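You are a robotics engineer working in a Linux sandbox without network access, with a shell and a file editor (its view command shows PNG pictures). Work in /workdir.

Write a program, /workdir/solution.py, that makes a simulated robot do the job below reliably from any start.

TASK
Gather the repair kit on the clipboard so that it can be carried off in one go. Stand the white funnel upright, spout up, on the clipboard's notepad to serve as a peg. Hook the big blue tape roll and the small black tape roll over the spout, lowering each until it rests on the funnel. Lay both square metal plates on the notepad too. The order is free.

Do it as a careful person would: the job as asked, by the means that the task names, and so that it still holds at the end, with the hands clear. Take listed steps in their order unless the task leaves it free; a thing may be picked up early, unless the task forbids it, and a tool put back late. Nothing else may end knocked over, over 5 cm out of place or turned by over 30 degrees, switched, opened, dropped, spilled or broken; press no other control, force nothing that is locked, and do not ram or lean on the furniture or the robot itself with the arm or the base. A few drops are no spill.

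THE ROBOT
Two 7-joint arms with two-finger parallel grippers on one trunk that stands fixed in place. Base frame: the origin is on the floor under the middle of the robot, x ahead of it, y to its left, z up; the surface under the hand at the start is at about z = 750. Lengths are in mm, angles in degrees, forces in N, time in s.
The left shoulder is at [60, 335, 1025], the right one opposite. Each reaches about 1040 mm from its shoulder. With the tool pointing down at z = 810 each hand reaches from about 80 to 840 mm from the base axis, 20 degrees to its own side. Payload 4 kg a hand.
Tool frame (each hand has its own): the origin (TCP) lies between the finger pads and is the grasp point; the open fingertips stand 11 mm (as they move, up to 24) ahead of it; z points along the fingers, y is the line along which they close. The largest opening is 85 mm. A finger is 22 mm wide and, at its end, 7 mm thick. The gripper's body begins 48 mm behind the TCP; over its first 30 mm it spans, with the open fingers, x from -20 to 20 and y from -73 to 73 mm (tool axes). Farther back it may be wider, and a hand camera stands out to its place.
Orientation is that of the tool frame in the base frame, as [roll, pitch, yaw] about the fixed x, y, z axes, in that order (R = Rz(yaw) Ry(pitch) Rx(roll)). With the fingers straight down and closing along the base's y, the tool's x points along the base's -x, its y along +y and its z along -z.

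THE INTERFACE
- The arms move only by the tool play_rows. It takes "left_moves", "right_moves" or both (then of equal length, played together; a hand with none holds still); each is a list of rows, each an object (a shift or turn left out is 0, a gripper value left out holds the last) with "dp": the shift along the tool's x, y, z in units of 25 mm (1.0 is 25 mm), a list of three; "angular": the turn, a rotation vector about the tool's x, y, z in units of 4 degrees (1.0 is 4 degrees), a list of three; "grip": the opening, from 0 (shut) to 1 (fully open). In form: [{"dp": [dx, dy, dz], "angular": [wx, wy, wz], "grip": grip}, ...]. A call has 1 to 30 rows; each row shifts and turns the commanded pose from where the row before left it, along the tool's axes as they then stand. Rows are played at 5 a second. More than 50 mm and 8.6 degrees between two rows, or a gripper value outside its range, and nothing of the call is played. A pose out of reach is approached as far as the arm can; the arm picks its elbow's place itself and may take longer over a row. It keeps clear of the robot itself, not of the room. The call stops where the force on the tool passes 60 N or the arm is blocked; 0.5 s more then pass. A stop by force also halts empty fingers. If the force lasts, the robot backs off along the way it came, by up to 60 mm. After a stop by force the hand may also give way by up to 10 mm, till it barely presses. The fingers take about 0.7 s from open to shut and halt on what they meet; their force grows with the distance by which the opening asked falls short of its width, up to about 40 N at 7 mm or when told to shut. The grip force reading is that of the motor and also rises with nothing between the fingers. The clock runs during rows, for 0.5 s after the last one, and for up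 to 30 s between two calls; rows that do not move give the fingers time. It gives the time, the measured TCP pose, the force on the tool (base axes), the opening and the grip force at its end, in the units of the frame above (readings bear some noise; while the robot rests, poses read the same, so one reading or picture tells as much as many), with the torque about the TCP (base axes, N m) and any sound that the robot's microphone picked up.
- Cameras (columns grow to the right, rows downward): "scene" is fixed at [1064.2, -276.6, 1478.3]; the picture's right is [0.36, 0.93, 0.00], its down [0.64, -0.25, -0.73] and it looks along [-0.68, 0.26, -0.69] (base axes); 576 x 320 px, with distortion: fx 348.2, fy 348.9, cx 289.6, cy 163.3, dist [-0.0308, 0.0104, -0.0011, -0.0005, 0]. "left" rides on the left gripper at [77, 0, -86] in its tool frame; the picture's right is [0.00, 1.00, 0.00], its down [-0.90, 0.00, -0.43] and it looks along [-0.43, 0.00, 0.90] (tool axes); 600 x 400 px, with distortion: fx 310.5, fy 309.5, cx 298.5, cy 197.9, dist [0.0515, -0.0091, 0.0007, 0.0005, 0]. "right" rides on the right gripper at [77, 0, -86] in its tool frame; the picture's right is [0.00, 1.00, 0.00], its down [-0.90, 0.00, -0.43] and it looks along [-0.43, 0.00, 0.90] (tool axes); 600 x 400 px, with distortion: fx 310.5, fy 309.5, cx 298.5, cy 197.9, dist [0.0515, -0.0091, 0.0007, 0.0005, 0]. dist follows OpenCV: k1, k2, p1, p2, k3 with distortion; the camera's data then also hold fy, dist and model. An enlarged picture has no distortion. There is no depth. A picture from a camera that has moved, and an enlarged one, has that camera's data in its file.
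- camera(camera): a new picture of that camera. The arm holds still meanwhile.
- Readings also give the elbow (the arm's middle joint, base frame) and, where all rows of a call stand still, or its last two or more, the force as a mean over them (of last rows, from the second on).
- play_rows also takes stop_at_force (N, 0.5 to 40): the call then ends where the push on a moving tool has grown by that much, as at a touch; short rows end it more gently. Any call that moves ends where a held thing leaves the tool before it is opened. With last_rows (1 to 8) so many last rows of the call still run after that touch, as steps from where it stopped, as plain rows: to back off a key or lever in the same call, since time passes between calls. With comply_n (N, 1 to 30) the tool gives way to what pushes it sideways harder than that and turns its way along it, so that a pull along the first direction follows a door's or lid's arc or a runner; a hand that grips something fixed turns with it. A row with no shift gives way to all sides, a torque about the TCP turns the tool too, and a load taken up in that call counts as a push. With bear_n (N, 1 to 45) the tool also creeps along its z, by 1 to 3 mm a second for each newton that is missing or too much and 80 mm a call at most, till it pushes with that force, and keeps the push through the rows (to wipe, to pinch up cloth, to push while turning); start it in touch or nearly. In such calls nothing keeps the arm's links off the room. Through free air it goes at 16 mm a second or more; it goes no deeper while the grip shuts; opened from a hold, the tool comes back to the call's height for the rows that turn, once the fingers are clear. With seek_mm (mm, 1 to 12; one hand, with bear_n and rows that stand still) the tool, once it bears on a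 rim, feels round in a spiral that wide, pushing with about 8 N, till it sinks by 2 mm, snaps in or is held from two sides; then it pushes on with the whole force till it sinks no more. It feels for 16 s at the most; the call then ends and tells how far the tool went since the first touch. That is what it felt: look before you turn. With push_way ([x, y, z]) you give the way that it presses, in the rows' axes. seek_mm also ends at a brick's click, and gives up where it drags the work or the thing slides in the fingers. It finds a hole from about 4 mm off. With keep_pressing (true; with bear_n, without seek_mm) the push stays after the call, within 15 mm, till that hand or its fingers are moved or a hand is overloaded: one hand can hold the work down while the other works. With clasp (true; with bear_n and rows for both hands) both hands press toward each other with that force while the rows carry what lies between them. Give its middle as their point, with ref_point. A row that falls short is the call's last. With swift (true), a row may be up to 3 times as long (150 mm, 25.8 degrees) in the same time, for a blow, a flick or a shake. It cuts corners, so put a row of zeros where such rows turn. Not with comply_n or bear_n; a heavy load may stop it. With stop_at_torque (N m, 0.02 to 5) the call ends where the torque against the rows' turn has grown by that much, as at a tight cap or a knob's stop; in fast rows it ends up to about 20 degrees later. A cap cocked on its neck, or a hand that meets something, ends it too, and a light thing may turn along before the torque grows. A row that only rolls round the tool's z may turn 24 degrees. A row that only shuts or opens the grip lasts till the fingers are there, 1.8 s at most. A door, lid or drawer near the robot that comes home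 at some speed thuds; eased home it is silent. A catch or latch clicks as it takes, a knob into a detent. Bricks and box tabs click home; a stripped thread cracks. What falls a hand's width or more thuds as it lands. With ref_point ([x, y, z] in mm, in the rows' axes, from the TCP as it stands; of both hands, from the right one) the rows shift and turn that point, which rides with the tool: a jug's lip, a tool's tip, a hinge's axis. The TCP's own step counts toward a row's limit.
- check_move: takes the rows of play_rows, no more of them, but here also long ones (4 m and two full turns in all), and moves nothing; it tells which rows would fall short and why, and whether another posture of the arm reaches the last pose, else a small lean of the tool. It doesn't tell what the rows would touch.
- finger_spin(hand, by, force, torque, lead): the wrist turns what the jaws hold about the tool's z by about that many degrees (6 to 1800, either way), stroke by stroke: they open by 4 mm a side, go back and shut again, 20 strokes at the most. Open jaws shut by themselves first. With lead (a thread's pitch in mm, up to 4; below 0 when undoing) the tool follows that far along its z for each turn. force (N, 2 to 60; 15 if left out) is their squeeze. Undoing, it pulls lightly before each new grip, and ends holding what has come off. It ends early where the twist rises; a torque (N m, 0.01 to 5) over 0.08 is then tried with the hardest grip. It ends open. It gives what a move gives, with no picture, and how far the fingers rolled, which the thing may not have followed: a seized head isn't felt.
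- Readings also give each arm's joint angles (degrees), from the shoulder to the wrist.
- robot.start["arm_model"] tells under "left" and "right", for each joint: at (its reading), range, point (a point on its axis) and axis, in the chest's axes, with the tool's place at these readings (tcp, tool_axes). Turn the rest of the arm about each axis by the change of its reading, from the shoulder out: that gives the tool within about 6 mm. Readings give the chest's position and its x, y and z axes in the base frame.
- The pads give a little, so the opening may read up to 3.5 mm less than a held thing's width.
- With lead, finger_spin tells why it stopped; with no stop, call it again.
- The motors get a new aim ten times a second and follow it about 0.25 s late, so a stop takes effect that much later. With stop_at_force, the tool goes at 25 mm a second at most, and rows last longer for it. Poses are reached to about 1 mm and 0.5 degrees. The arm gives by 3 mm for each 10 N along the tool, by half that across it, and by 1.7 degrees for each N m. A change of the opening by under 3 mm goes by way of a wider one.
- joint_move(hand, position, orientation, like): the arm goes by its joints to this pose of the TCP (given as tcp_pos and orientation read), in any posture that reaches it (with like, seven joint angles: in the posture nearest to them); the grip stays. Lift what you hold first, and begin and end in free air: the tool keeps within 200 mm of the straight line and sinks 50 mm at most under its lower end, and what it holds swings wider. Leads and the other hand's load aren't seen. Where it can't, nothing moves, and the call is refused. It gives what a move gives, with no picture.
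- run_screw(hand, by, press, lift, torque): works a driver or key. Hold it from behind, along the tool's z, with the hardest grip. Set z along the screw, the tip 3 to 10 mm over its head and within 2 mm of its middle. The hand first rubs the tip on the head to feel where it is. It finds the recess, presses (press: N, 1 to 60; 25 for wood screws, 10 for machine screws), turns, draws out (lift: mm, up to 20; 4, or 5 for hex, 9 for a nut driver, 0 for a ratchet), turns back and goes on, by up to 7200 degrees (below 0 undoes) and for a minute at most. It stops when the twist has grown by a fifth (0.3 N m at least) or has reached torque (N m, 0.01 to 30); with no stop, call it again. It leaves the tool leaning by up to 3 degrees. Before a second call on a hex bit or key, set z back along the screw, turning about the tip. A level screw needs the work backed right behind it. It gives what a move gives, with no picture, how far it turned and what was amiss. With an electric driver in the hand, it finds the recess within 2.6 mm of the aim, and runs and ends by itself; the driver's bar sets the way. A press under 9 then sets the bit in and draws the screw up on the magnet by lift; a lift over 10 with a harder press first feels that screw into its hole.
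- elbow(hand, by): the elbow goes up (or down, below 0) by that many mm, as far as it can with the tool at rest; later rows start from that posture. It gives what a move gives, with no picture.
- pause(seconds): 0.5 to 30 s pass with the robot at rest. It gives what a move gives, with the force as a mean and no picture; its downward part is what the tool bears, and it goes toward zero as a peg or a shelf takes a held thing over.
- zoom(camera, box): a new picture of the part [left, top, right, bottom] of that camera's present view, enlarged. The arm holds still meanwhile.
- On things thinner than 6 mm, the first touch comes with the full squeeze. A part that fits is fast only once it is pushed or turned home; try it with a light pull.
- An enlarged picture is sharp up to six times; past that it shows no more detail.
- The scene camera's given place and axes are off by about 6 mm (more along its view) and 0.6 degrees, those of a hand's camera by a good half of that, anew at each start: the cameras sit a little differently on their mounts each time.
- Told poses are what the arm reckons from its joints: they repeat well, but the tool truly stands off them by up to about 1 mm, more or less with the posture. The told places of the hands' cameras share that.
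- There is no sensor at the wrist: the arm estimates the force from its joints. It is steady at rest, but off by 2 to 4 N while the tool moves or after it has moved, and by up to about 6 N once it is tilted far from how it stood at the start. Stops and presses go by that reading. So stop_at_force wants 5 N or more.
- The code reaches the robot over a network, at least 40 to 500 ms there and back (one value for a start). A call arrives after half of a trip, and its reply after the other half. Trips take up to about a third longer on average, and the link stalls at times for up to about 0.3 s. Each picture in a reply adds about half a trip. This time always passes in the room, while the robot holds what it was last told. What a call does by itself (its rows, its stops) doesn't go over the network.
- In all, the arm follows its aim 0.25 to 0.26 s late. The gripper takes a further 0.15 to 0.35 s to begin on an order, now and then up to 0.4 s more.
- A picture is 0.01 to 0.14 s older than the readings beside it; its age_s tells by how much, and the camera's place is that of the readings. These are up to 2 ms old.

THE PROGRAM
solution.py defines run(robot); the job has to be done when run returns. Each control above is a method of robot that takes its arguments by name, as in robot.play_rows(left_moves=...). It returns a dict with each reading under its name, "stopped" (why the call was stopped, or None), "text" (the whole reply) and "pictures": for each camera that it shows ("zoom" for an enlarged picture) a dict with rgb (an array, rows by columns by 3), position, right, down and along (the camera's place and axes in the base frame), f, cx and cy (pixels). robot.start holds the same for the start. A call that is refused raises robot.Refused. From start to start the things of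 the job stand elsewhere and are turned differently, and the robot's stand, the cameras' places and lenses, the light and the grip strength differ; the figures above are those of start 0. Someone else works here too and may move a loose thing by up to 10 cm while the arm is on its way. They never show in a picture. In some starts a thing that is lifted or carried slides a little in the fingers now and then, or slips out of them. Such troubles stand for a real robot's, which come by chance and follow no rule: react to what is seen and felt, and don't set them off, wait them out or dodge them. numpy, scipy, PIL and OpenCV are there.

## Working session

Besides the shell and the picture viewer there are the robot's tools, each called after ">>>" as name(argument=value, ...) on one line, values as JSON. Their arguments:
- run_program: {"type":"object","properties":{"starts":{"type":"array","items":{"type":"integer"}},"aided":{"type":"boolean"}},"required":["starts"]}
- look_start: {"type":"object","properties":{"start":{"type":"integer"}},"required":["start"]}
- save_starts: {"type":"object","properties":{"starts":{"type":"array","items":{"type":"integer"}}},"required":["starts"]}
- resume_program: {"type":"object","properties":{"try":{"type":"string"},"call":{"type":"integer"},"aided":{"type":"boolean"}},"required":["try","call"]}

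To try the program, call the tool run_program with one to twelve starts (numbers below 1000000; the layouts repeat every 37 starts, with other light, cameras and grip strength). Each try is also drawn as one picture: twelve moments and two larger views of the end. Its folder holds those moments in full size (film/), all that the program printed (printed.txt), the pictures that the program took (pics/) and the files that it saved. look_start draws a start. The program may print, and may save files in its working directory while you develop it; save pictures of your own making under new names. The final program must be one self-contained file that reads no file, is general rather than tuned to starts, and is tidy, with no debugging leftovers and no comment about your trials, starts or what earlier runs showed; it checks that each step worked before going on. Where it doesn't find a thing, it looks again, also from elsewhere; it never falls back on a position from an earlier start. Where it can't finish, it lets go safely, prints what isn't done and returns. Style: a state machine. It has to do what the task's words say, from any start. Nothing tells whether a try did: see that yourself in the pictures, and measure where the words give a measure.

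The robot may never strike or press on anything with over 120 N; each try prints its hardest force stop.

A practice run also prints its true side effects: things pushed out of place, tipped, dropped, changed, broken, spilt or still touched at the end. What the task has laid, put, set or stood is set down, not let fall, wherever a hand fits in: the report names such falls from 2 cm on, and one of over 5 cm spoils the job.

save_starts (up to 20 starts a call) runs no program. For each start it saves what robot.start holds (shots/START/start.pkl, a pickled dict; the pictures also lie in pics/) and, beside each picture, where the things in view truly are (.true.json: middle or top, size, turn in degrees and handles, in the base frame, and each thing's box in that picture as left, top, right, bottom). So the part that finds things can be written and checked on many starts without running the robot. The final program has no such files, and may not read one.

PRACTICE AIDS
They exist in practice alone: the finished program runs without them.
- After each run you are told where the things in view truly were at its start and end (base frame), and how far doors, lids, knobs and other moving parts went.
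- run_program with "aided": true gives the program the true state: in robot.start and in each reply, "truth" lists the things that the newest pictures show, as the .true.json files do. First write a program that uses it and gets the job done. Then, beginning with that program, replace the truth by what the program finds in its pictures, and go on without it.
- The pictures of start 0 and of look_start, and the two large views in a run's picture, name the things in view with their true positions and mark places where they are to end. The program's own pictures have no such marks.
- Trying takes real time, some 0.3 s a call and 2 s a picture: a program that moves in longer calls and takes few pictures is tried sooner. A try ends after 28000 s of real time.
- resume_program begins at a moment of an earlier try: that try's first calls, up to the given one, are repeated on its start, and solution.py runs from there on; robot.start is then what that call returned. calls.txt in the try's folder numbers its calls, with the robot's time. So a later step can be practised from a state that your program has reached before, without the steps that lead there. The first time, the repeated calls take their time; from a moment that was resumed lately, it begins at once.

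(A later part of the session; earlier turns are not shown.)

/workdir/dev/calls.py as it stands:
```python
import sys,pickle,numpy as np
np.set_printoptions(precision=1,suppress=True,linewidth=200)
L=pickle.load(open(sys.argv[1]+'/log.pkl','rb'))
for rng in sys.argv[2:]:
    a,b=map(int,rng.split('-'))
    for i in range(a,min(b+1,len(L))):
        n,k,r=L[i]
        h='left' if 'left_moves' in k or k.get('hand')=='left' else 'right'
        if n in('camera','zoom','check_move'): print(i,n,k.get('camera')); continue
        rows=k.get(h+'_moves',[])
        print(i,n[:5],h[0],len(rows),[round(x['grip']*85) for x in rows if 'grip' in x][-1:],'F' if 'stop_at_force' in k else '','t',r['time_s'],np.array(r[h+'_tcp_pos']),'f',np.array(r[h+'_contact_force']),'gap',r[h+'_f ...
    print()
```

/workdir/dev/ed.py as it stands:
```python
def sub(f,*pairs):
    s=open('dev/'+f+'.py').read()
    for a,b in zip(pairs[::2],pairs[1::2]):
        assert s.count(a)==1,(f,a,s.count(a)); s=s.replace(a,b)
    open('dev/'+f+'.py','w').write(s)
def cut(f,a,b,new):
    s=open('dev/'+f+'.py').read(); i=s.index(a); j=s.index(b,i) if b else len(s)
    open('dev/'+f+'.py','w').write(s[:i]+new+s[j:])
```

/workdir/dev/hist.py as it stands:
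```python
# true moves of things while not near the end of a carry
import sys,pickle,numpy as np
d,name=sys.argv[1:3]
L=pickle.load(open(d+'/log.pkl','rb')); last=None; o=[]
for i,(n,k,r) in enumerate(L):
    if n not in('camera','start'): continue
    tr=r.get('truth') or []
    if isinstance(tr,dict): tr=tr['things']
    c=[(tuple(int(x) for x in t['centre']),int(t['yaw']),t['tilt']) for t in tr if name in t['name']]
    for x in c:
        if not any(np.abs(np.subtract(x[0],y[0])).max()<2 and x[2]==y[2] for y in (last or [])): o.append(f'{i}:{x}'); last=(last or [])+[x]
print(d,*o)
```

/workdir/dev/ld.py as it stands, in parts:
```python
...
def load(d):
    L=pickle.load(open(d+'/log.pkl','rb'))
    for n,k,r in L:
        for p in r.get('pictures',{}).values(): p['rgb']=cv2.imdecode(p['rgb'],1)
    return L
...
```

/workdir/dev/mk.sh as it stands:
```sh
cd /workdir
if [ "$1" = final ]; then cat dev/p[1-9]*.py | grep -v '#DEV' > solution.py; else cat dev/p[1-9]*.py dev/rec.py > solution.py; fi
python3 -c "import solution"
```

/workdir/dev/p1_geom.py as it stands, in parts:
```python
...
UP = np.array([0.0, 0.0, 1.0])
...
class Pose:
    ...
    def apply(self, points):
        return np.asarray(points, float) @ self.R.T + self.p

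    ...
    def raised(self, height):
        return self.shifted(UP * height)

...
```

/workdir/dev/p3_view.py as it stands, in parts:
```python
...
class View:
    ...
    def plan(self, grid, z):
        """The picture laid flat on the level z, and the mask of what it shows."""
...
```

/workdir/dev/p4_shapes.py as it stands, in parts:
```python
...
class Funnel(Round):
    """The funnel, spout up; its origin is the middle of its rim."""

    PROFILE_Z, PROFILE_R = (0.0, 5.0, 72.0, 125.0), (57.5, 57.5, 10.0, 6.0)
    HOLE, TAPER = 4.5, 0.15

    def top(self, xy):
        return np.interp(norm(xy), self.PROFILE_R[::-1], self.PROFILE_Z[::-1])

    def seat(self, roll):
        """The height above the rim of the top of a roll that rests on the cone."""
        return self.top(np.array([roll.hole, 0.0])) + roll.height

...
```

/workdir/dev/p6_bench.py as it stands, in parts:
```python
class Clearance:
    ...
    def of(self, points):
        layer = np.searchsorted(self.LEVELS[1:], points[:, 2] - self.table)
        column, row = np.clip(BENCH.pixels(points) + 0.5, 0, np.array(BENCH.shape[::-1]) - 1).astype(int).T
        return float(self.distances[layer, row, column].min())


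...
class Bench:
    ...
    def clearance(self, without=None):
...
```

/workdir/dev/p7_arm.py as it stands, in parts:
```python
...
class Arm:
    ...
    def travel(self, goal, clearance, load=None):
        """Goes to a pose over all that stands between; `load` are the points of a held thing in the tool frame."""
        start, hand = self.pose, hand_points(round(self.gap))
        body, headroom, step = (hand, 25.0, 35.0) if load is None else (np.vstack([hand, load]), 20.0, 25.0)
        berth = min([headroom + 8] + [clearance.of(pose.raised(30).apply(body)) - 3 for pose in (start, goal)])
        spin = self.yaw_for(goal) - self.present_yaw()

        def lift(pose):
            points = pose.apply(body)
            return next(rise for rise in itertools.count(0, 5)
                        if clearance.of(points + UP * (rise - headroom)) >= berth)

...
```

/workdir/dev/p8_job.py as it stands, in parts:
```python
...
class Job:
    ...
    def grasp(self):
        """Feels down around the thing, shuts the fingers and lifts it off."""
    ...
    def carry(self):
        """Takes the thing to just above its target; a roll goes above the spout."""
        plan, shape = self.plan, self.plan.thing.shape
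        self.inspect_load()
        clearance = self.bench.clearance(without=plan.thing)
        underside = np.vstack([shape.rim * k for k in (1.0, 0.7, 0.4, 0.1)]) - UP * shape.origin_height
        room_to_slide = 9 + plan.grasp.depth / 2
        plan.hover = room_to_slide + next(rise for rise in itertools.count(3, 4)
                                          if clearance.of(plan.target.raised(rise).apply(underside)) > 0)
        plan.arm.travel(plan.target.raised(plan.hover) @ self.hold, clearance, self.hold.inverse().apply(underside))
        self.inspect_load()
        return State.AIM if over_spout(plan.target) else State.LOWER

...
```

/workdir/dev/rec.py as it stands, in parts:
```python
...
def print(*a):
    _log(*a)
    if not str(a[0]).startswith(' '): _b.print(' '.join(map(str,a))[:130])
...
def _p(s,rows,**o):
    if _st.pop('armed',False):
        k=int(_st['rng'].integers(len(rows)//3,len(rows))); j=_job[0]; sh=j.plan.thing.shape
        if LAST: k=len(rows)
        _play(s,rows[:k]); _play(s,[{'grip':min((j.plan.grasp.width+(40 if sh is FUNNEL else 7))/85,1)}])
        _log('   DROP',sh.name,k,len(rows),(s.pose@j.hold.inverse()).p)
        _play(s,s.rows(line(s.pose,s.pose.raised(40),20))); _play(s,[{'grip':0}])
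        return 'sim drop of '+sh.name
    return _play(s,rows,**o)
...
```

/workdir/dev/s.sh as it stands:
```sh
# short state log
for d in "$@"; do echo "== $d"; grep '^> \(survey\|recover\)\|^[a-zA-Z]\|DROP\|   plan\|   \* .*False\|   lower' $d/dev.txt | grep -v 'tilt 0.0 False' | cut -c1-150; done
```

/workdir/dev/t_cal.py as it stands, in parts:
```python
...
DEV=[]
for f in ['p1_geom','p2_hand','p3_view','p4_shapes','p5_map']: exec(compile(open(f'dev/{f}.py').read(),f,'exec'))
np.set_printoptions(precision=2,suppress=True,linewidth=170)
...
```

>>> run_program(starts=[33,34,35,40,42,66], aided=true)

```text
start 33: the program ran to its end; ended at 342 s after 146 calls; force stops 0; side effects: none; picture: runs/015_start33/film.png
truly, at the start (base frame, mm): funnel middle [693.0, -217.0, 812.0], turned -9.0 degrees; notepad middle [438.0, -310.0, 760.0], turned 94.0 degrees; masking tape middle [348.0, -66.0, 762.0], turned -164.0 degrees; insulating tape middle [746.0, -81.0, 759.0], turned -137.0 degrees; adapter plate middle [491.0, -28.0, 757.0], turned -143.0 degrees; adapter plate middle [501.0, 107.0, 757.0], turned 22.0 degrees; spray bottle trigger middle [787.0, 200.0, 975.0], turned to -0.0 degrees (shut 0.0, open 20.0); lid middle [830.0, 100.0, 958.0], turned 90.0 degrees; lid middle [850.0, 0.0, 958.0], turned 90.0 degrees; spray bottle middle [750.0, 200.0, 885.0], turned -180.0 degrees; hex key middle [690.0, 20.0, 752.0], turned 100.0 degrees; clipboard clip middle [451.0, -444.0, 769.0], turned to -0.4 degrees (shut 0.0, open 45.0); clipboard middle [447.0, -325.0, 756.0], turned 92.0 degrees; chocolate mix bottle middle [830.0, 100.0, 856.0], turned 90.0 degrees; vanilla mix bottle middle [850.0, 0.0, 856.0], turned 90.0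 degrees; black air line middle [405.0, 252.0, 753.0]
truly, at the end (base frame, mm): funnel middle [449.0, -348.0, 828.0], turned -21.0 degrees; notepad middle [438.0, -310.0, 760.0], turned 94.0 degrees; masking tape middle [440.0, -344.0, 812.0], turned -160.0 degrees; insulating tape middle [440.0, -344.0, 837.0], turned -136.0 degrees; adapter plate middle [483.0, -214.0, 773.0], turned -177.0 degrees; adapter plate middle [384.0, -219.0, 773.0], turned 3.0 degrees; clipboard clip middle [451.0, -444.0, 769.0], turned to -0.4 degrees (shut 0.0, open 45.0); grey data lead middle [521.0, -805.0, 752.0]
truly, parts that move: spray bottle trigger turns from 0 (shut) to 20 (open) degrees: -0 at the start, -0 to -0 on the way, -0 at the end; clipboard clip turns from 0 (shut) to 45 (open) degrees: -0.4 at the start, -0.6 to -0.4 on the way, -0.4 at the end; dial turns from 0 (shut) to 355 (open) degrees: 0 at the start, 0 to 0 on the way, 0 at the end
The repair kit is gathered on the clipboard.

start 34: the program ran to its end; ended at 274 s after 145 calls; force stops 0; side effects: none; picture: runs/015_start34/film.png
truly, at the start (base frame, mm): funnel middle [715.0, -96.0, 812.0], turned 70.0 degrees; notepad middle [438.0, -210.0, 760.0], turned 94.0 degrees; masking tape middle [530.0, 173.0, 762.0], turned 156.0 degrees; insulating tape middle [613.0, 48.0, 759.0], turned 100.0 degrees; adapter plate middle [340.0, 25.0, 757.0], turned 180.0 degrees; adapter plate middle [344.0, 184.0, 757.0], turned -12.0 degrees; clipboard middle [447.0, -225.0, 756.0], turned 92.0 degrees; clipboard clip middle [451.0, -345.0, 769.0], turned to -0.4 degrees (shut 0.0, open 45.0); spray bottle trigger middle [787.0, 300.0, 975.0], turned to -0.0 degrees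 (shut 0.0, open 20.0); lid middle [830.0, 200.0, 958.0], turned 90.0 degrees; black air line middle [405.0, 351.0, 753.0]; lid middle [850.0, 100.0, 958.0], turned 90.0 degrees; lid middle [780.0, -230.0, 829.0], turned 90.0 degrees
truly, at the end (base frame, mm): funnel middle [445.0, -240.0, 828.0], turned 63.0 degrees; notepad middle [438.0, -210.0, 760.0], turned 93.0 degrees; masking tape middle [441.0, -249.0, 811.0], turned 157.0 degrees; insulating tape middle [441.0, -250.0, 837.0], turned 98.0 degrees; adapter plate middle [485.0, -115.0, 773.0], turned -176.0 degrees; adapter plate middle [385.0, -122.0, 773.0], turned 3.0 degrees; grey data lead middle [521.0, -705.0, 752.0]; black air line middle [405.0, 351.0, 753.0]; clipboard clip middle [451.0, -344.0, 769.0], turned to -0.4 degrees (shut 0.0, open 45.0)
truly, parts that move: clipboard clip turns from 0 (shut) to 45 (open) degrees: -0.4 at the start, -0.6 to -0.4 on the way, -0.4 at the end; spray bottle trigger turns from 0 (shut) to 20 (open) degrees: -0 at the start, -0 to -0 on the way, -0 at the end; dial turns from 0 (shut) to 355 (open) degrees: 0 at the start, 0 to 0 on the way, 0 at the end
The repair kit is gathered on the clipboard.

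start 35: the program ran to its end; ended at 410 s after 202 calls; force stops 0; side effects: none; picture: runs/015_start35/film.png
truly, at the start (base frame, mm): funnel middle [757.0, -20.0, 812.0], turned 102.0 degrees; notepad middle [488.0, -210.0, 760.0], turned 94.0 degrees; masking tape middle [509.0, 43.0, 762.0], turned 5.0 degrees; insulating tape middle [631.0, 75.0, 759.0], turned -162.0 degrees; adapter plate middle [484.0, 184.0, 757.0], turned -141.0 degrees; adapter plate middle [615.0, 271.0, 757.0], turned 176.0 degrees; black air line middle [455.0, 352.0, 753.0]; clipboard middle [497.0, -225.0, 756.0], turned 92.0 degrees; spray bottle trigger middle [837.0, 300.0, 975.0], turned to -0.0 degrees (shut 0.0, open 20.0); clipboard clip middle [501.0, -344.0, 769.0], turned to -0.4 degrees (shut 0.0, open 45.0); spray bottle middle [800.0, 300.0, 885.0], turned -180.0 degrees; lid middle [880.0, 200.0, 958.0], turned 90.0 degrees; hex key middle [740.0, 120.0, 752.0], turned 100.0 degrees; lid middle [900.0, 100.0, 958.0], turned 90.0 degrees
truly, at the end (base frame, mm): funnel middle [498.0, -236.0, 828.0], turned 108.0 degrees; notepad middle [488.0, -210.0, 760.0], turned 94.0 degrees; masking tape middle [500.0, -245.0, 812.0], turned 9.0 degrees; insulating tape middle [501.0, -245.0, 837.0], turned -166.0 degrees; adapter plate middle [534.0, -114.0, 773.0], turned -177.0 degrees; adapter plate middle [434.0, -120.0, 773.0], turned -176.0 degrees; grey data lead middle [571.0, -705.0, 752.0]; black air line middle [455.0, 352.0, 753.0]
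truly, parts that move: spray bottle trigger turns from 0 (shut) to 20 (open) degrees: -0 at the start, -0 to -0 on the way, -0 at the end; clipboard clip turns from 0 (shut) to 45 (open) degrees: -0.4 at the start, -0.6 to -0.4 on the way, -0.4 at the end
approach: the funnel is not where it was expected
carry: stopped in row 9 (right hand): the held thing left the tool; the commanded pose is now the measured one
The repair kit is gathered on the clipboard.

start 40: the program ran to its end; ended at 408 s after 170 calls; force stops 0; side effects: none; picture: runs/015_start40/film.png
truly, at the start (base frame, mm): funnel middle [685.0, -195.0, 812.0], turned -10.0 degrees; notepad middle [438.0, -310.0, 760.0], turned 94.0 degrees; masking tape middle [430.0, -70.0, 762.0], turned 90.0 degrees; insulating tape middle [599.0, 104.0, 759.0], turned -110.0 degrees; adapter plate middle [392.0, 60.0, 757.0], turned 51.0 degrees; adapter plate middle [350.0, 187.0, 757.0], turned 80.0 degrees; black air line middle [396.0, 253.0, 753.0]; clipboard middle [447.0, -325.0, 756.0], turned 92.0 degrees; clipboard clip middle [451.0, -444.0, 769.0], turned to -0.4 degrees (shut 0.0, open 45.0); hex key middle [690.0, 20.0, 752.0], turned 100.0 degrees; spray bottle trigger middle [787.0, 200.0, 975.0], turned to -0.0 degrees (shut 0.0, open 20.0)
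truly, at the end (base frame, mm): funnel middle [450.0, -345.0, 828.0], turned -18.0 degrees; notepad middle [438.0, -310.0, 760.0], turned 94.0 degrees; masking tape middle [441.0, -342.0, 812.0], turned 93.0 degrees; insulating tape middle [441.0, -342.0, 837.0], turned -110.0 degrees; adapter plate middle [382.0, -222.0, 773.0], turned 4.0 degrees; adapter plate middle [482.0, -213.0, 773.0], turned 94.0 degrees; clipboard clip middle [451.0, -444.0, 769.0], turned to -0.4 degrees (shut 0.0, open 45.0); grey data lead middle [521.0, -805.0, 752.0]
truly, parts that move: clipboard clip turns from 0 (shut) to 45 (open) degrees: -0.4 at the start, -0.6 to -0.4 on the way, -0.4 at the end; spray bottle trigger turns from 0 (shut) to 20 (open) degrees: -0 at the start, -0 to -0 on the way, -0 at the end; dial turns from 0 (shut) to 355 (open) degrees: 0 at the start, 0 to 0 on the way, 0 at the end
approach: the plate is not where it was expected
The repair kit is gathered on the clipboard.

start 42: the program ran to its end; ended at 276 s after 147 calls; force stops 0; side effects: none; picture: runs/015_start42/film.png
truly, at the start (base frame, mm): funnel middle [715.0, -128.0, 812.0], turned 47.0 degrees; notepad middle [438.0, -260.0, 760.0], turned 94.0 degrees; masking tape middle [344.0, -14.0, 762.0], turned -178.0 degrees; insulating tape middle [578.0, 139.0, 759.0], turned 172.0 degrees; adapter plate middle [389.0, 128.0, 757.0], turned 89.0 degrees; adapter plate middle [366.0, 276.0, 757.0], turned -49.0 degrees; clipboard middle [447.0, -275.0, 756.0], turned 92.0 degrees; clipboard clip middle [451.0, -394.0, 769.0], turned to -0.4 degrees (shut 0.0, open 45.0); lid middle [780.0, -280.0, 829.0], turned 90.0 degrees; spray bottle trigger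 middle [787.0, 250.0, 975.0], turned to -0.0 degrees (shut 0.0, open 20.0); sprinkle jar middle [780.0, -280.0, 791.0], turned 90.0 degrees; black air line middle [406.0, 302.0, 753.0]; lid middle [830.0, 150.0, 958.0], turned 90.0 degrees; spray bottle middle [750.0, 250.0, 885.0], turned -180.0 degrees; lid middle [850.0, 50.0, 958.0], turned 90.0 degrees; hex key middle [690.0, 70.0, 752.0], turned 100.0 degrees
truly, at the end (base frame, mm): funnel middle [453.0, -292.0, 828.0], turned 40.0 degrees; notepad middle [438.0, -260.0, 760.0], turned 94.0 degrees; masking tape middle [443.0, -296.0, 811.0], turned -171.0 degrees; insulating tape middle [446.0, -299.0, 837.0], turned 172.0 degrees; adapter plate middle [483.0, -167.0, 773.0], turned 94.0 degrees; adapter plate middle [383.0, -168.0, 773.0], turned -86.0 degrees; grey data lead middle [521.0, -755.0, 752.0]; clipboard clip middle [451.0, -394.0, 769.0], turned to -0.4 degrees (shut 0.0, open 45.0); black air line middle [406.0, 302.0, 753.0]
truly, parts that move: clipboard clip turns from 0 (shut) to 45 (open) degrees: -0.4 at the start, -0.4 to -0.4 on the way, -0.4 at the end; spray bottle trigger turns from 0 (shut) to 20 (open) degrees: -0 at the start, -0 to -0 on the way, -0 at the end; dial turns from 0 (shut) to 355 (open) degrees: 0 at the start, 0 to 0 on the way, 0 at the end
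The repair kit is gathered on the clipboard.

start 66: the program ran to its end; ended at 478 s after 200 calls; force stops 0; side effects: none; picture: runs/015_start66/film.png
truly, at the start (base frame, mm): funnel middle [680.0, -98.0, 812.0], turned 169.0 degrees; notepad middle [438.0, -210.0, 760.0], turned 94.0 degrees; masking tape middle [429.0, 55.0, 762.0], turned 28.0 degrees; insulating tape middle [754.0, 22.0, 759.0], turned 15.0 degrees; adapter plate middle [345.0, 200.0, 757.0], turned 98.0 degrees; adapter plate middle [540.0, 263.0, 757.0], turned -25.0 degrees; clipboard middle [447.0, -225.0, 756.0], turned 92.0 degrees; clipboard clip middle [451.0, -344.0, 769.0], turned to -0.4 degrees (shut 0.0, open 45.0); lid middle [780.0, -230.0, 829.0], turned 90.0 degrees; black air line middle [406.0, 352.0, 753.0]; sprinkle jar middle [780.0, -230.0, 791.0], turned 90.0 degrees; spray bottle trigger middle [787.0, 300.0, 975.0], turned to -0.0 degrees (shut 0.0, open 20.0); lid middle [830.0, 200.0, 958.0], turned 90.0 degrees; spray bottle middle [750.0, 300.0, 885.0], turned -180.0 degrees; hex key middle [690.0, 120.0, 752.0], turned 100.0 degrees; lid middle [850.0, 100.0, 958.0], turned 90.0 degrees
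truly, at the end (base frame, mm): funnel middle [428.0, -244.0, 828.0], turned 155.0 degrees; notepad middle [438.0, -210.0, 760.0], turned 94.0 degrees; masking tape middle [438.0, -246.0, 812.0], turned 29.0 degrees; insulating tape middle [438.0, -248.0, 837.0], turned 15.0 degrees; adapter plate middle [485.0, -113.0, 773.0], turned 4.0 degrees; adapter plate middle [385.0, -121.0, 773.0], turned 4.0 degrees; grey data lead middle [521.0, -705.0, 752.0]; black air line middle [406.0, 352.0, 753.0]; clipboard clip middle [451.0, -344.0, 769.0], turned to -0.4 degrees (shut 0.0, open 45.0)
truly, parts that move: clipboard clip turns from 0 (shut) to 45 (open) degrees: -0.4 at the start, -0.4 to -0.4 on the way, -0.4 at the end; spray bottle trigger turns from 0 (shut) to 20 (open) degrees: -0 at the start, -0 to -0 on the way, -0 at the end; dial turns from 0 (shut) to 355 (open) degrees: 0 at the start, 0 to 0 on the way, 0 at the end
carry: stopped in row 14 (left hand): the held thing left the tool; the commanded pose is now the measured one
The repair kit is gathered on the clipboard.
```

```bash
cd /workdir; sh dev/s.sh runs/015_start* | grep -v 'lower True -\?[0-2]\.\|cpu 0.0\|^> recover'; for s in 35 40; do grep -B5 'not where' runs/015_start$s/dev.txt | cut -c1-120; done; python3 dev/hist.py runs/015_start35 funnel; python3 dev/hist.py runs/015_start40 'adapter plate'; python3 dev/hist.py runs/015_start66 'insulating tape'; grep -h retrack runs/015*/dev.txt
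```

```text
== runs/015_start33
> survey call 1 t 0.0
   plan plate left cost 0.2 [0.  0.  7.2] yaw -158 [-0. -0.  0.] -> [ 382.4 -219.9  774.9] yaw -177 cpu 0.2
   plan plate right cost 0.3 [0.  0.  7.2] yaw -143 [0. 0. 0.] -> [ 482.2 -214.1  774.9] yaw -177 cpu 0.2
   plan funnel right cost 0.1 [  0.   0. 106.] yaw -60 [-0. -0.  0.] -> [ 439.9 -345.8  766.9] yaw -67 cpu 0.2
   plan blue tape roll left cost 0.1 [-35.9  31.8  11.3] yaw 60 [-0. 27.  0.] -> [ 438.4 -342.4  824.4] yaw 60 cpu 0.2
   plan black tape roll right cost 0.4 [-3.6 -6.3  5.6] yaw -120 [ 0. 28.  0.] -> [ 438.4 -342.4  847.8] yaw -120 cpu 0.1
> survey call 125 t 275.6
The repair kit is gathered on the clipboard.
== runs/015_start34
> survey call 1 t 0.0
   plan plate right cost 0.2 [0.  0.  7.2] yaw 168 [0. 0. 0.] -> [ 382.7 -122.2  774. ] yaw -176 cpu 0.2
   plan plate left cost 0.0 [0.  0.  7.2] yaw 180 [-0. -0.  0.] -> [ 482.5 -116.   774. ] yaw -176 cpu 0.1
   plan funnel right cost 0.5 [ -1.5   0.6 108. ] yaw 160 [ 0. 15.  0.] -> [ 440.6 -247.8  766. ] yaw 154 cpu 0.2
   lower True 3.4
   plan blue tape roll right cost 0.0 [ 44.6 -17.6  11.3] yaw -100 [ 0. 27.  0.] -> [ 441.8 -248.4  823.5] yaw -100 cpu 0.2
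   plan black tape roll left cost 0.0 [-2.   1.7  4.5] yaw 140 [ 0. 12.  0.] -> [ 442.3 -248.4  846.8] yaw 140 cpu 0.2
> survey call 124 t 218.2
The repair kit is gathered on the clipboard.
== runs/015_start35
> survey call 1 t 0.0
   plan plate left cost 3.8 [16.   0.   7.2] yaw 176 [-0. -0.  0.] -> [ 432.6 -121.   774.4] yaw -177 cpu 0.1
   plan plate left cost 0.4 [0.  0.  7.2] yaw -141 [ 0. -0.  0.] -> [ 532.4 -115.   774.4] yaw -177 cpu 0.2
   plan funnel left cost 0.8 [ -3.2   1.2 108.4] yaw 160 [-0. 28.  0.] -> [ 490.2 -246.8  766.4] yaw 153 cpu 0.2
approach: the funnel is not where it was expected
> survey call 60 t 100.0
   plan funnel right cost 0.4 [ -1.5   0.6 108. ] yaw 160 [ 0. 15.  0.] -> [ 490.3 -246.8  766.4] yaw 154 cpu 0.2
   lower True 4.9
   plan blue tape roll left cost 0.0 [-44.6  17.6  11.3] yaw 80 [-0. 27.  0.] -> [ 496.4 -246.   823.9] yaw 80 cpu 0.2
   plan black tape roll right cost 0.0 [-1.3 -2.3  4.5] yaw -120 [ 0. 12.  0.] -> [ 496.9 -247.   847.3] yaw -120 cpu 0.2
carry: stopped in row 9 (right hand): the held thing left the tool; the commanded pose is now the measured one
> survey call 137 t 257.4
   plan black tape roll right cost 0.0 [-0.5 -2.6  4.5] yaw -100 [-0. 12.  0.] -> [ 500.1 -247.7  847.1] yaw -100 cpu 0.2
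> survey call 181 t 351.3
The repair kit is gathered on the clipboard.
== runs/015_start40
> survey call 1 t 0.0
   plan plate right cost 1.8 [8.  0.  7.2] yaw -101 [-0.  0.  0.] -> [ 482.5 -215.1  773.9] yaw -86 cpu 0.2
   plan plate left cost 0.5 [0.  0.  7.2] yaw 51 [-0.  0.  0.] -> [ 382.7 -221.6  773.9] yaw 4 cpu 0.1
approach: the plate is not where it was expected
> survey call 45 t 103.5
   plan plate left cost 0.5 [0.  0.  7.2] yaw 57 [-0. -0.  0.] -> [ 383.  -221.5  774.1] yaw 4 cpu 0.2
   plan funnel right cost 0.1 [  0.   0. 106.] yaw -60 [-0.  0.  0.] -> [ 441.2 -347.   766.1] yaw -66 cpu 0.2
   plan blue tape roll right cost 0.1 [47.9 -1.2 11.3] yaw -80 [ 0. 27.  0.] -> [ 440.9 -342.1  823.6] yaw -80 cpu 0.2
   plan black tape roll right cost 0.0 [-0.5 -2.6  4.5] yaw -100 [-0. 12.  0.] -> [ 440.9 -342.1  846.9] yaw -100 cpu 0.2
> survey call 149 t 341.2
The repair kit is gathered on the clipboard.
== runs/015_start42
> survey call 1 t 0.0
   * plate [365.9 276.1 763.2] tilt 0.2 False
   plan plate right cost 2.1 [16.   0.   7.2] yaw -49 [-0.   0.2  0. ] -> [ 382.6 -170.6  773.9] yaw -87 cpu 0.2
   lower True 4.0
   plan plate left cost 0.8 [0.  0.  7.2] yaw 89 [0. 0. 0.] -> [ 482.5 -164.6  773.9] yaw 93 cpu 0.2
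   plan funnel right cost 0.4 [ -1.5   0.6 108. ] yaw 160 [ 0. 15.  0.] -> [ 440.2 -296.4  765.9] yaw 153 cpu 0.2
   plan blue tape roll left cost 0.2 [-35.9  31.8  11.3] yaw 60 [-0. 27.  0.] -> [ 441.  -297.2  823.4] yaw 60 cpu 0.2
   plan black tape roll right cost 0.0 [-0.5 -2.6  4.5] yaw -100 [-0. 12.  0.] -> [ 441.  -297.2  846.7] yaw -100 cpu 0.2
> survey call 126 t 220.9
The repair kit is gathered on the clipboard.
== runs/015_start66
> survey call 1 t 0.0
   plan plate left cost 0.3 [0.  0.  7.2] yaw 155 [-0.  0.  0.] -> [ 382.8 -121.3  774.6] yaw -176 cpu 0.2
   plan plate right cost 0.9 [0.  0.  7.2] yaw -82 [-0. -0.  0.] -> [ 482.6 -115.1  774.6] yaw -176 cpu 0.1
   plan funnel right cost 0.3 [  0.   0. 106.] yaw -40 [-0. -0.  0.] -> [ 440.7 -246.9  766.6] yaw -46 cpu 0.2
   plan blue tape roll left cost 0.0 [47.9  1.2 11.3] yaw 80 [-0. 27.  0.] -> [ 441.5 -247.3  824.1] yaw 80 cpu 0.2
   plan black tape roll left cost 10.0 [-6.8  2.5  5.6] yaw 160 [ 0. 28.  0.] -> [ 441.  -246.8  847.5] yaw 160 cpu 0.1
> survey call 101 t 218.9
   plan black tape roll left cost 1.0 [-7.3  0.   5.6] yaw 180 [ 0. 28.  0.] -> [ 435.8 -247.4  847.3] yaw 180 cpu 0.1
carry: stopped in row 14 (left hand): the held thing left the tool; the commanded pose is now the measured one
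> survey call 135 t 304.9
   plan black tape roll right cost 0.0 [-2.5  0.9  4.5] yaw 160 [-0. 12.  0.] -> [ 435.5 -247.9  847.4] yaw 160 cpu 0.1
> survey call 179 t 410.4
The repair kit is gathered on the clipboard.
> choose call 58 t 96.6
   plan funnel left cost 0.8 [ -3.2   1.2 108.4] yaw 160 [-0. 28.  0.] -> [ 490.2 -246.8  766.4] yaw 153 cpu 0.2
> approach call 58 t 96.6
      track funnel 0 0.23 [759.3 -29.9 750.4] tilt 0.0
      retrack funnel 0 0.25 [757.8 -30.1 750.4] tilt 0.0
approach: the funnel is not where it was expected
   plan plate left cost 0.5 [0.  0.  7.2] yaw 51 [-0.  0.  0.] -> [ 382.7 -221.6  773.9] yaw 4 cpu 0.1
> approach call 40 t 89.1
      track plate 0 0.86 [391.1  60.1 757.8] tilt 0.0
      track plate 0 0.31 [390.9  59.9 757.8] tilt 0.0
      retrack plate 0 0.28 [390.5  60.4 757.9] tilt 0.0
approach: the plate is not where it was expected
runs/015_start35 0:((757, -20, 812), 102, 0) 59:((695, -27, 812), 103, 0) 90:((696, -27, 829), 103, 0) 92:((493, -240, 828), 107, 0) 99:((494, -237, 828), 109, 0) 122:((497, -238, 828), 108, 0) 180:((498, -236, 828), 108, 0)
runs/015_start40 0:((392, 60, 757), 51, 0) 0:((350, 187, 757), 80, 0) 31:((350, 188, 773), 80, 0) 33:((484, -214, 790), 94, 1) 39:((482, -213, 773), 94, 0) 44:((470, 61, 757), 56, 0) 76:((470, 61, 769), 56, 0) 78:((381, -222, 791), 4, 1) 84:((382, -222, 773), 4, 0)
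runs/015_start66 0:((754, 22, 759), 15, 0) 131:((754, 23, 775), 15, 0) 138:((604, -93, 759), 15, 0) 166:((605, -93, 775), 15, 0) 168:((435, -247, 931), 15, 0) 170:((453, -253, 930), 15, 1) 178:((438, -248, 837), 15, 2)
      retrack black tape roll 0 0.74 [ 440.4 -344.3  851.9] tilt 5.1
      retrack funnel 0 0.25 [757.8 -30.1 750.4] tilt 0.0
      retrack plate 0 0.28 [390.5  60.4 757.9] tilt 0.0
      retrack plate 0 0.97 [ 381.8 -221.   774.1] tilt 0.0
      retrack plate 0 0.91 [ 383.1 -170.5  777.2] tilt 0.6
      retrack plate 0 0.94 [ 484.2 -114.6  774.6] tilt 0.0
```

```bash
cd /workdir && python3 dev/calls.py runs/015_start35 87-96; grep -A12 'carry call 90' runs/015_start35/dev.txt | cut -c1-130; python3 - <<'E'
import sys,glob,pickle; sys.path.insert(0,'dev')
# gap history while holding the funnel
for d in sorted(glob.glob('runs/00[7-9]_*')+glob.glob('runs/01[345]_*')):
    try: L=pickle.load(open(d+'/log.pkl','rb'))
    except Exception: continue
    o=[];last=None
    for i,(n,k,r) in enumerate(L):
        if n!='play_rows': continue
        h='left' if 'left_moves' in k else 'right'; g=k[h+'_moves'][0].get('grip')
        if g is not None:
            on= g==0 and last is not None and abs(last*85-45)<.5
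            if on: o.append('| F%.0f'%r[h+'_grip_force'])
            last=g
        if last is not None and on: o.append(r[h+'_finger_gap'])
    print(d[5:],*o)
E
```

```text
87 play_ r 17 [] F t 168.3 [696.4 -35.8 857.2] f [-1.6 -0.8 -0.1] gap 45.2 0.0 
88 play_ r 1 [0]  t 170.2 [696.3 -35.8 857. ] f [-1.3 -0.8  0. ] gap 18.0 26.1 
89 play_ r 4 []  t 171.7 [697.  -35.7 873.7] f [-0.7 -0.8 -1.2] gap 18.0 25.8 
90 camera right
91 play_ r 15 []  t 175.8 [ 489.3 -246.4  904.9] f [-2.1 -0.2  2.6] gap 15.2 25.9 
92 camera right
93 play_ r 3 []  t 177.3 [ 493.9 -241.7  932.9] f [-1.4 -0.5  0.1] gap 15.2 25.6 
94 play_ r 19 [] F t 180.2 [ 494.3 -242.2  908. ] f [-0.7 -0.4  0. ] gap 15.2 25.9 row 11 (right hand): the force on the tool changed by as mu
95 play_ r 1 [32]  t 181.5 [ 494.3 -242.1  908. ] f [-1.4 -0.4 -0.2] gap 32.4 0.0 
96 play_ r 8 []  t 183.7 [ 494.3 -241.9  963.5] f [-1.2 -0.5 -0.3] gap 32.4 0.1 

> carry call 90 t 171.7
      held funnel 0 0.84 [697.7 -36.  768.6] tilt 0.4
      held funnel 0 0.86 [ 494.3 -249.3  768.1] tilt 4.0
> lower call 93 t 175.8
   lower True 4.9
   gap 15.2 [12.7, 22.8, -7.9, 107.7, 19.8, 44.1, -59.4] [ 10.3  -6.6 -26.9  -2.3  -2.3  -0.6]
> release call 95 t 180.2
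> verify call 97 t 183.7
      track funnel 0 0.83 [ 496.4 -246.   766.4] tilt 0.0
> choose call 100 t 186.9
   plan blue tape roll left cost 0.0 [-44.6  17.6  11.3] yaw 80 [-0. 27.  0.] -> [ 496.4 -246.   823.9] yaw 80 cpu 0.2
> approach call 100 t 186.9
      track blue tape roll 0 0.97 [508.9  43.1 775.4] tilt 0.0
007_start1 | F38 18.1 18.1 18.1 18.1 18.1
007_start2 | F42 17.6 17.6 17.6 17.6 17.6
007_start3 | F33 17.6 17.6 17.6 17.6 17.6
007_start4 | F32 17.9 17.9 17.9 17.9 17.9
007_start5 | F40 18.1 18.1 18.1 18.1 18.1
007_start6 | F35 17.6 17.6 17.6 17.6 17.6
008_start14 | F44 18.0 18.0 18.0 18.0 18.0
008_start28 | F34 17.6 17.6 17.6 17.6 17.6
008_start31 | F30 18.0 18.0 18.0 18.0 18.0
008_start36 | F28 17.6 17.6 17.6 17.6 17.6
008_start8 | F34 17.9 17.9 17.9 17.9 17.9
008_start9 | F34 18.0 18.0 18.0 18.0 18.0
009_start0 | F40 17.6 17.6 17.6 17.6 17.6
009_start11 | F33 17.7 17.7 17.2 17.2 17.2
009_start13 | F29 17.6 17.6 17.6 17.6 17.6
009_start15 | F34 17.5 17.5 17.5 17.5 17.5
009_start16 | F39 17.6 17.6 17.6 17.6 17.6
009_start17 | F43 18.0 18.0 18.0 18.0 18.0
009_start18 | F39 17.6 17.6 17.6 17.6 17.6
009_start22 | F38 17.9 17.9 17.9 17.9 17.9
013_start23 | F42 18.0 18.0 18.0 18.0 18.0 | F42 17.6 17.6 17.6 17.6 17.6 | F41 18.0 18.0 18.0 18.0 18.0
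013_start24 | F34 18.0 18.0 18.0
013_start25 | F26 17.6 17.6 17.6 17.6 17.6
013_start26 | F44 17.7 17.7 17.7 17.7 17.7 | F43 17.9 17.9 17.9 17.9 17.9 | F43 17.9 17.9 17.9 17.9 17.9
013_start27 | F37 18.0 18.0 18.0 18.0 18.0
013_start29 | F33 17.6 17.6 17.6 17.6 17.6
014_start30 | F41 17.5 17.5 0.0 | F41 17.8 17.8 17.8 17.8 17.8
014_start32 | F28 17.2 17.2 17.2 17.2 17.2
014_start33 | F25 17.6 17.3 15.1 | F24 18.0 18.0 18.0 18.0 18.0
015_start33 | F25 17.6 17.6 16.6 16.6 16.6
015_start34 | F31 18.0 18.0 18.0 18.0 18.0
015_start35 | F26 18.0 18.0 15.2 15.2 15.2
015_start40 | F20 17.8 17.8 17.8 17.8 17.5
015_start42 | F27 17.9 17.9 17.9 17.9 17.9
015_start66 | F34 18.0 18.0 17.5 17.5 17.5
```

```bash
cd /workdir && grep -A1 '   lower' runs/015_start33/dev.txt | grep 'gap 1[4-8]'; cat > /tmp/e.py <<'E'
import sys; sys.path.insert(0,'dev')
from ed import *
sub('p4_shapes','4.5, 0.15','4.5, 0.1')
sub('p7_arm','load]), 20.0, 25.0)','load]), 14.0, 25.0)')
sub('p8_job',
'''        underside = np.vstack([shape.rim * k for k in (1.0, 0.7, 0.4, 0.1)]) - UP * shape.origin_height
        room_to_slide = 9 + plan.grasp.depth / 2
        plan.hover = room_to_slide + next(rise for rise in itertools.count(3, 4)
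                                          if clearance.of(plan.target.raised(rise).apply(underside)) > 0)
''','''        room_to_slide = plan.grasp.depth / 2
        underside = np.vstack([shape.rim * k for k in (1, 0.7, 0.4, 0.1)]) - UP * (shape.origin_height + room_to_slide)
        plan.hover = 9 + next(rise for rise in itertools.count(3, 4)
                              if clearance.of(plan.target.raised(rise).apply(underside)) > 0)
''')
E
python3 /tmp/e.py; sed -i 's/^DROPS=.*/DROPS=4/; s/integers(len(rows)\/\/3,len(rows))/integers(2,len(rows)-1)/' dev/rec.py; sh dev/mk.sh
```

```text
   gap 16.6 [-38.9, 31.7, -53.7, 112.4, 33.8, 52.3, 81.0] [  4.3  -0.5 -14.7  -0.2  -0.8  -0. ]
   gap 18.4 [49.7, 62.2, -5.7, 48.4, -23.0, 60.8, 77.9] [ 3.1 -1.2  2.1  0.1  0.3  0.1]
```

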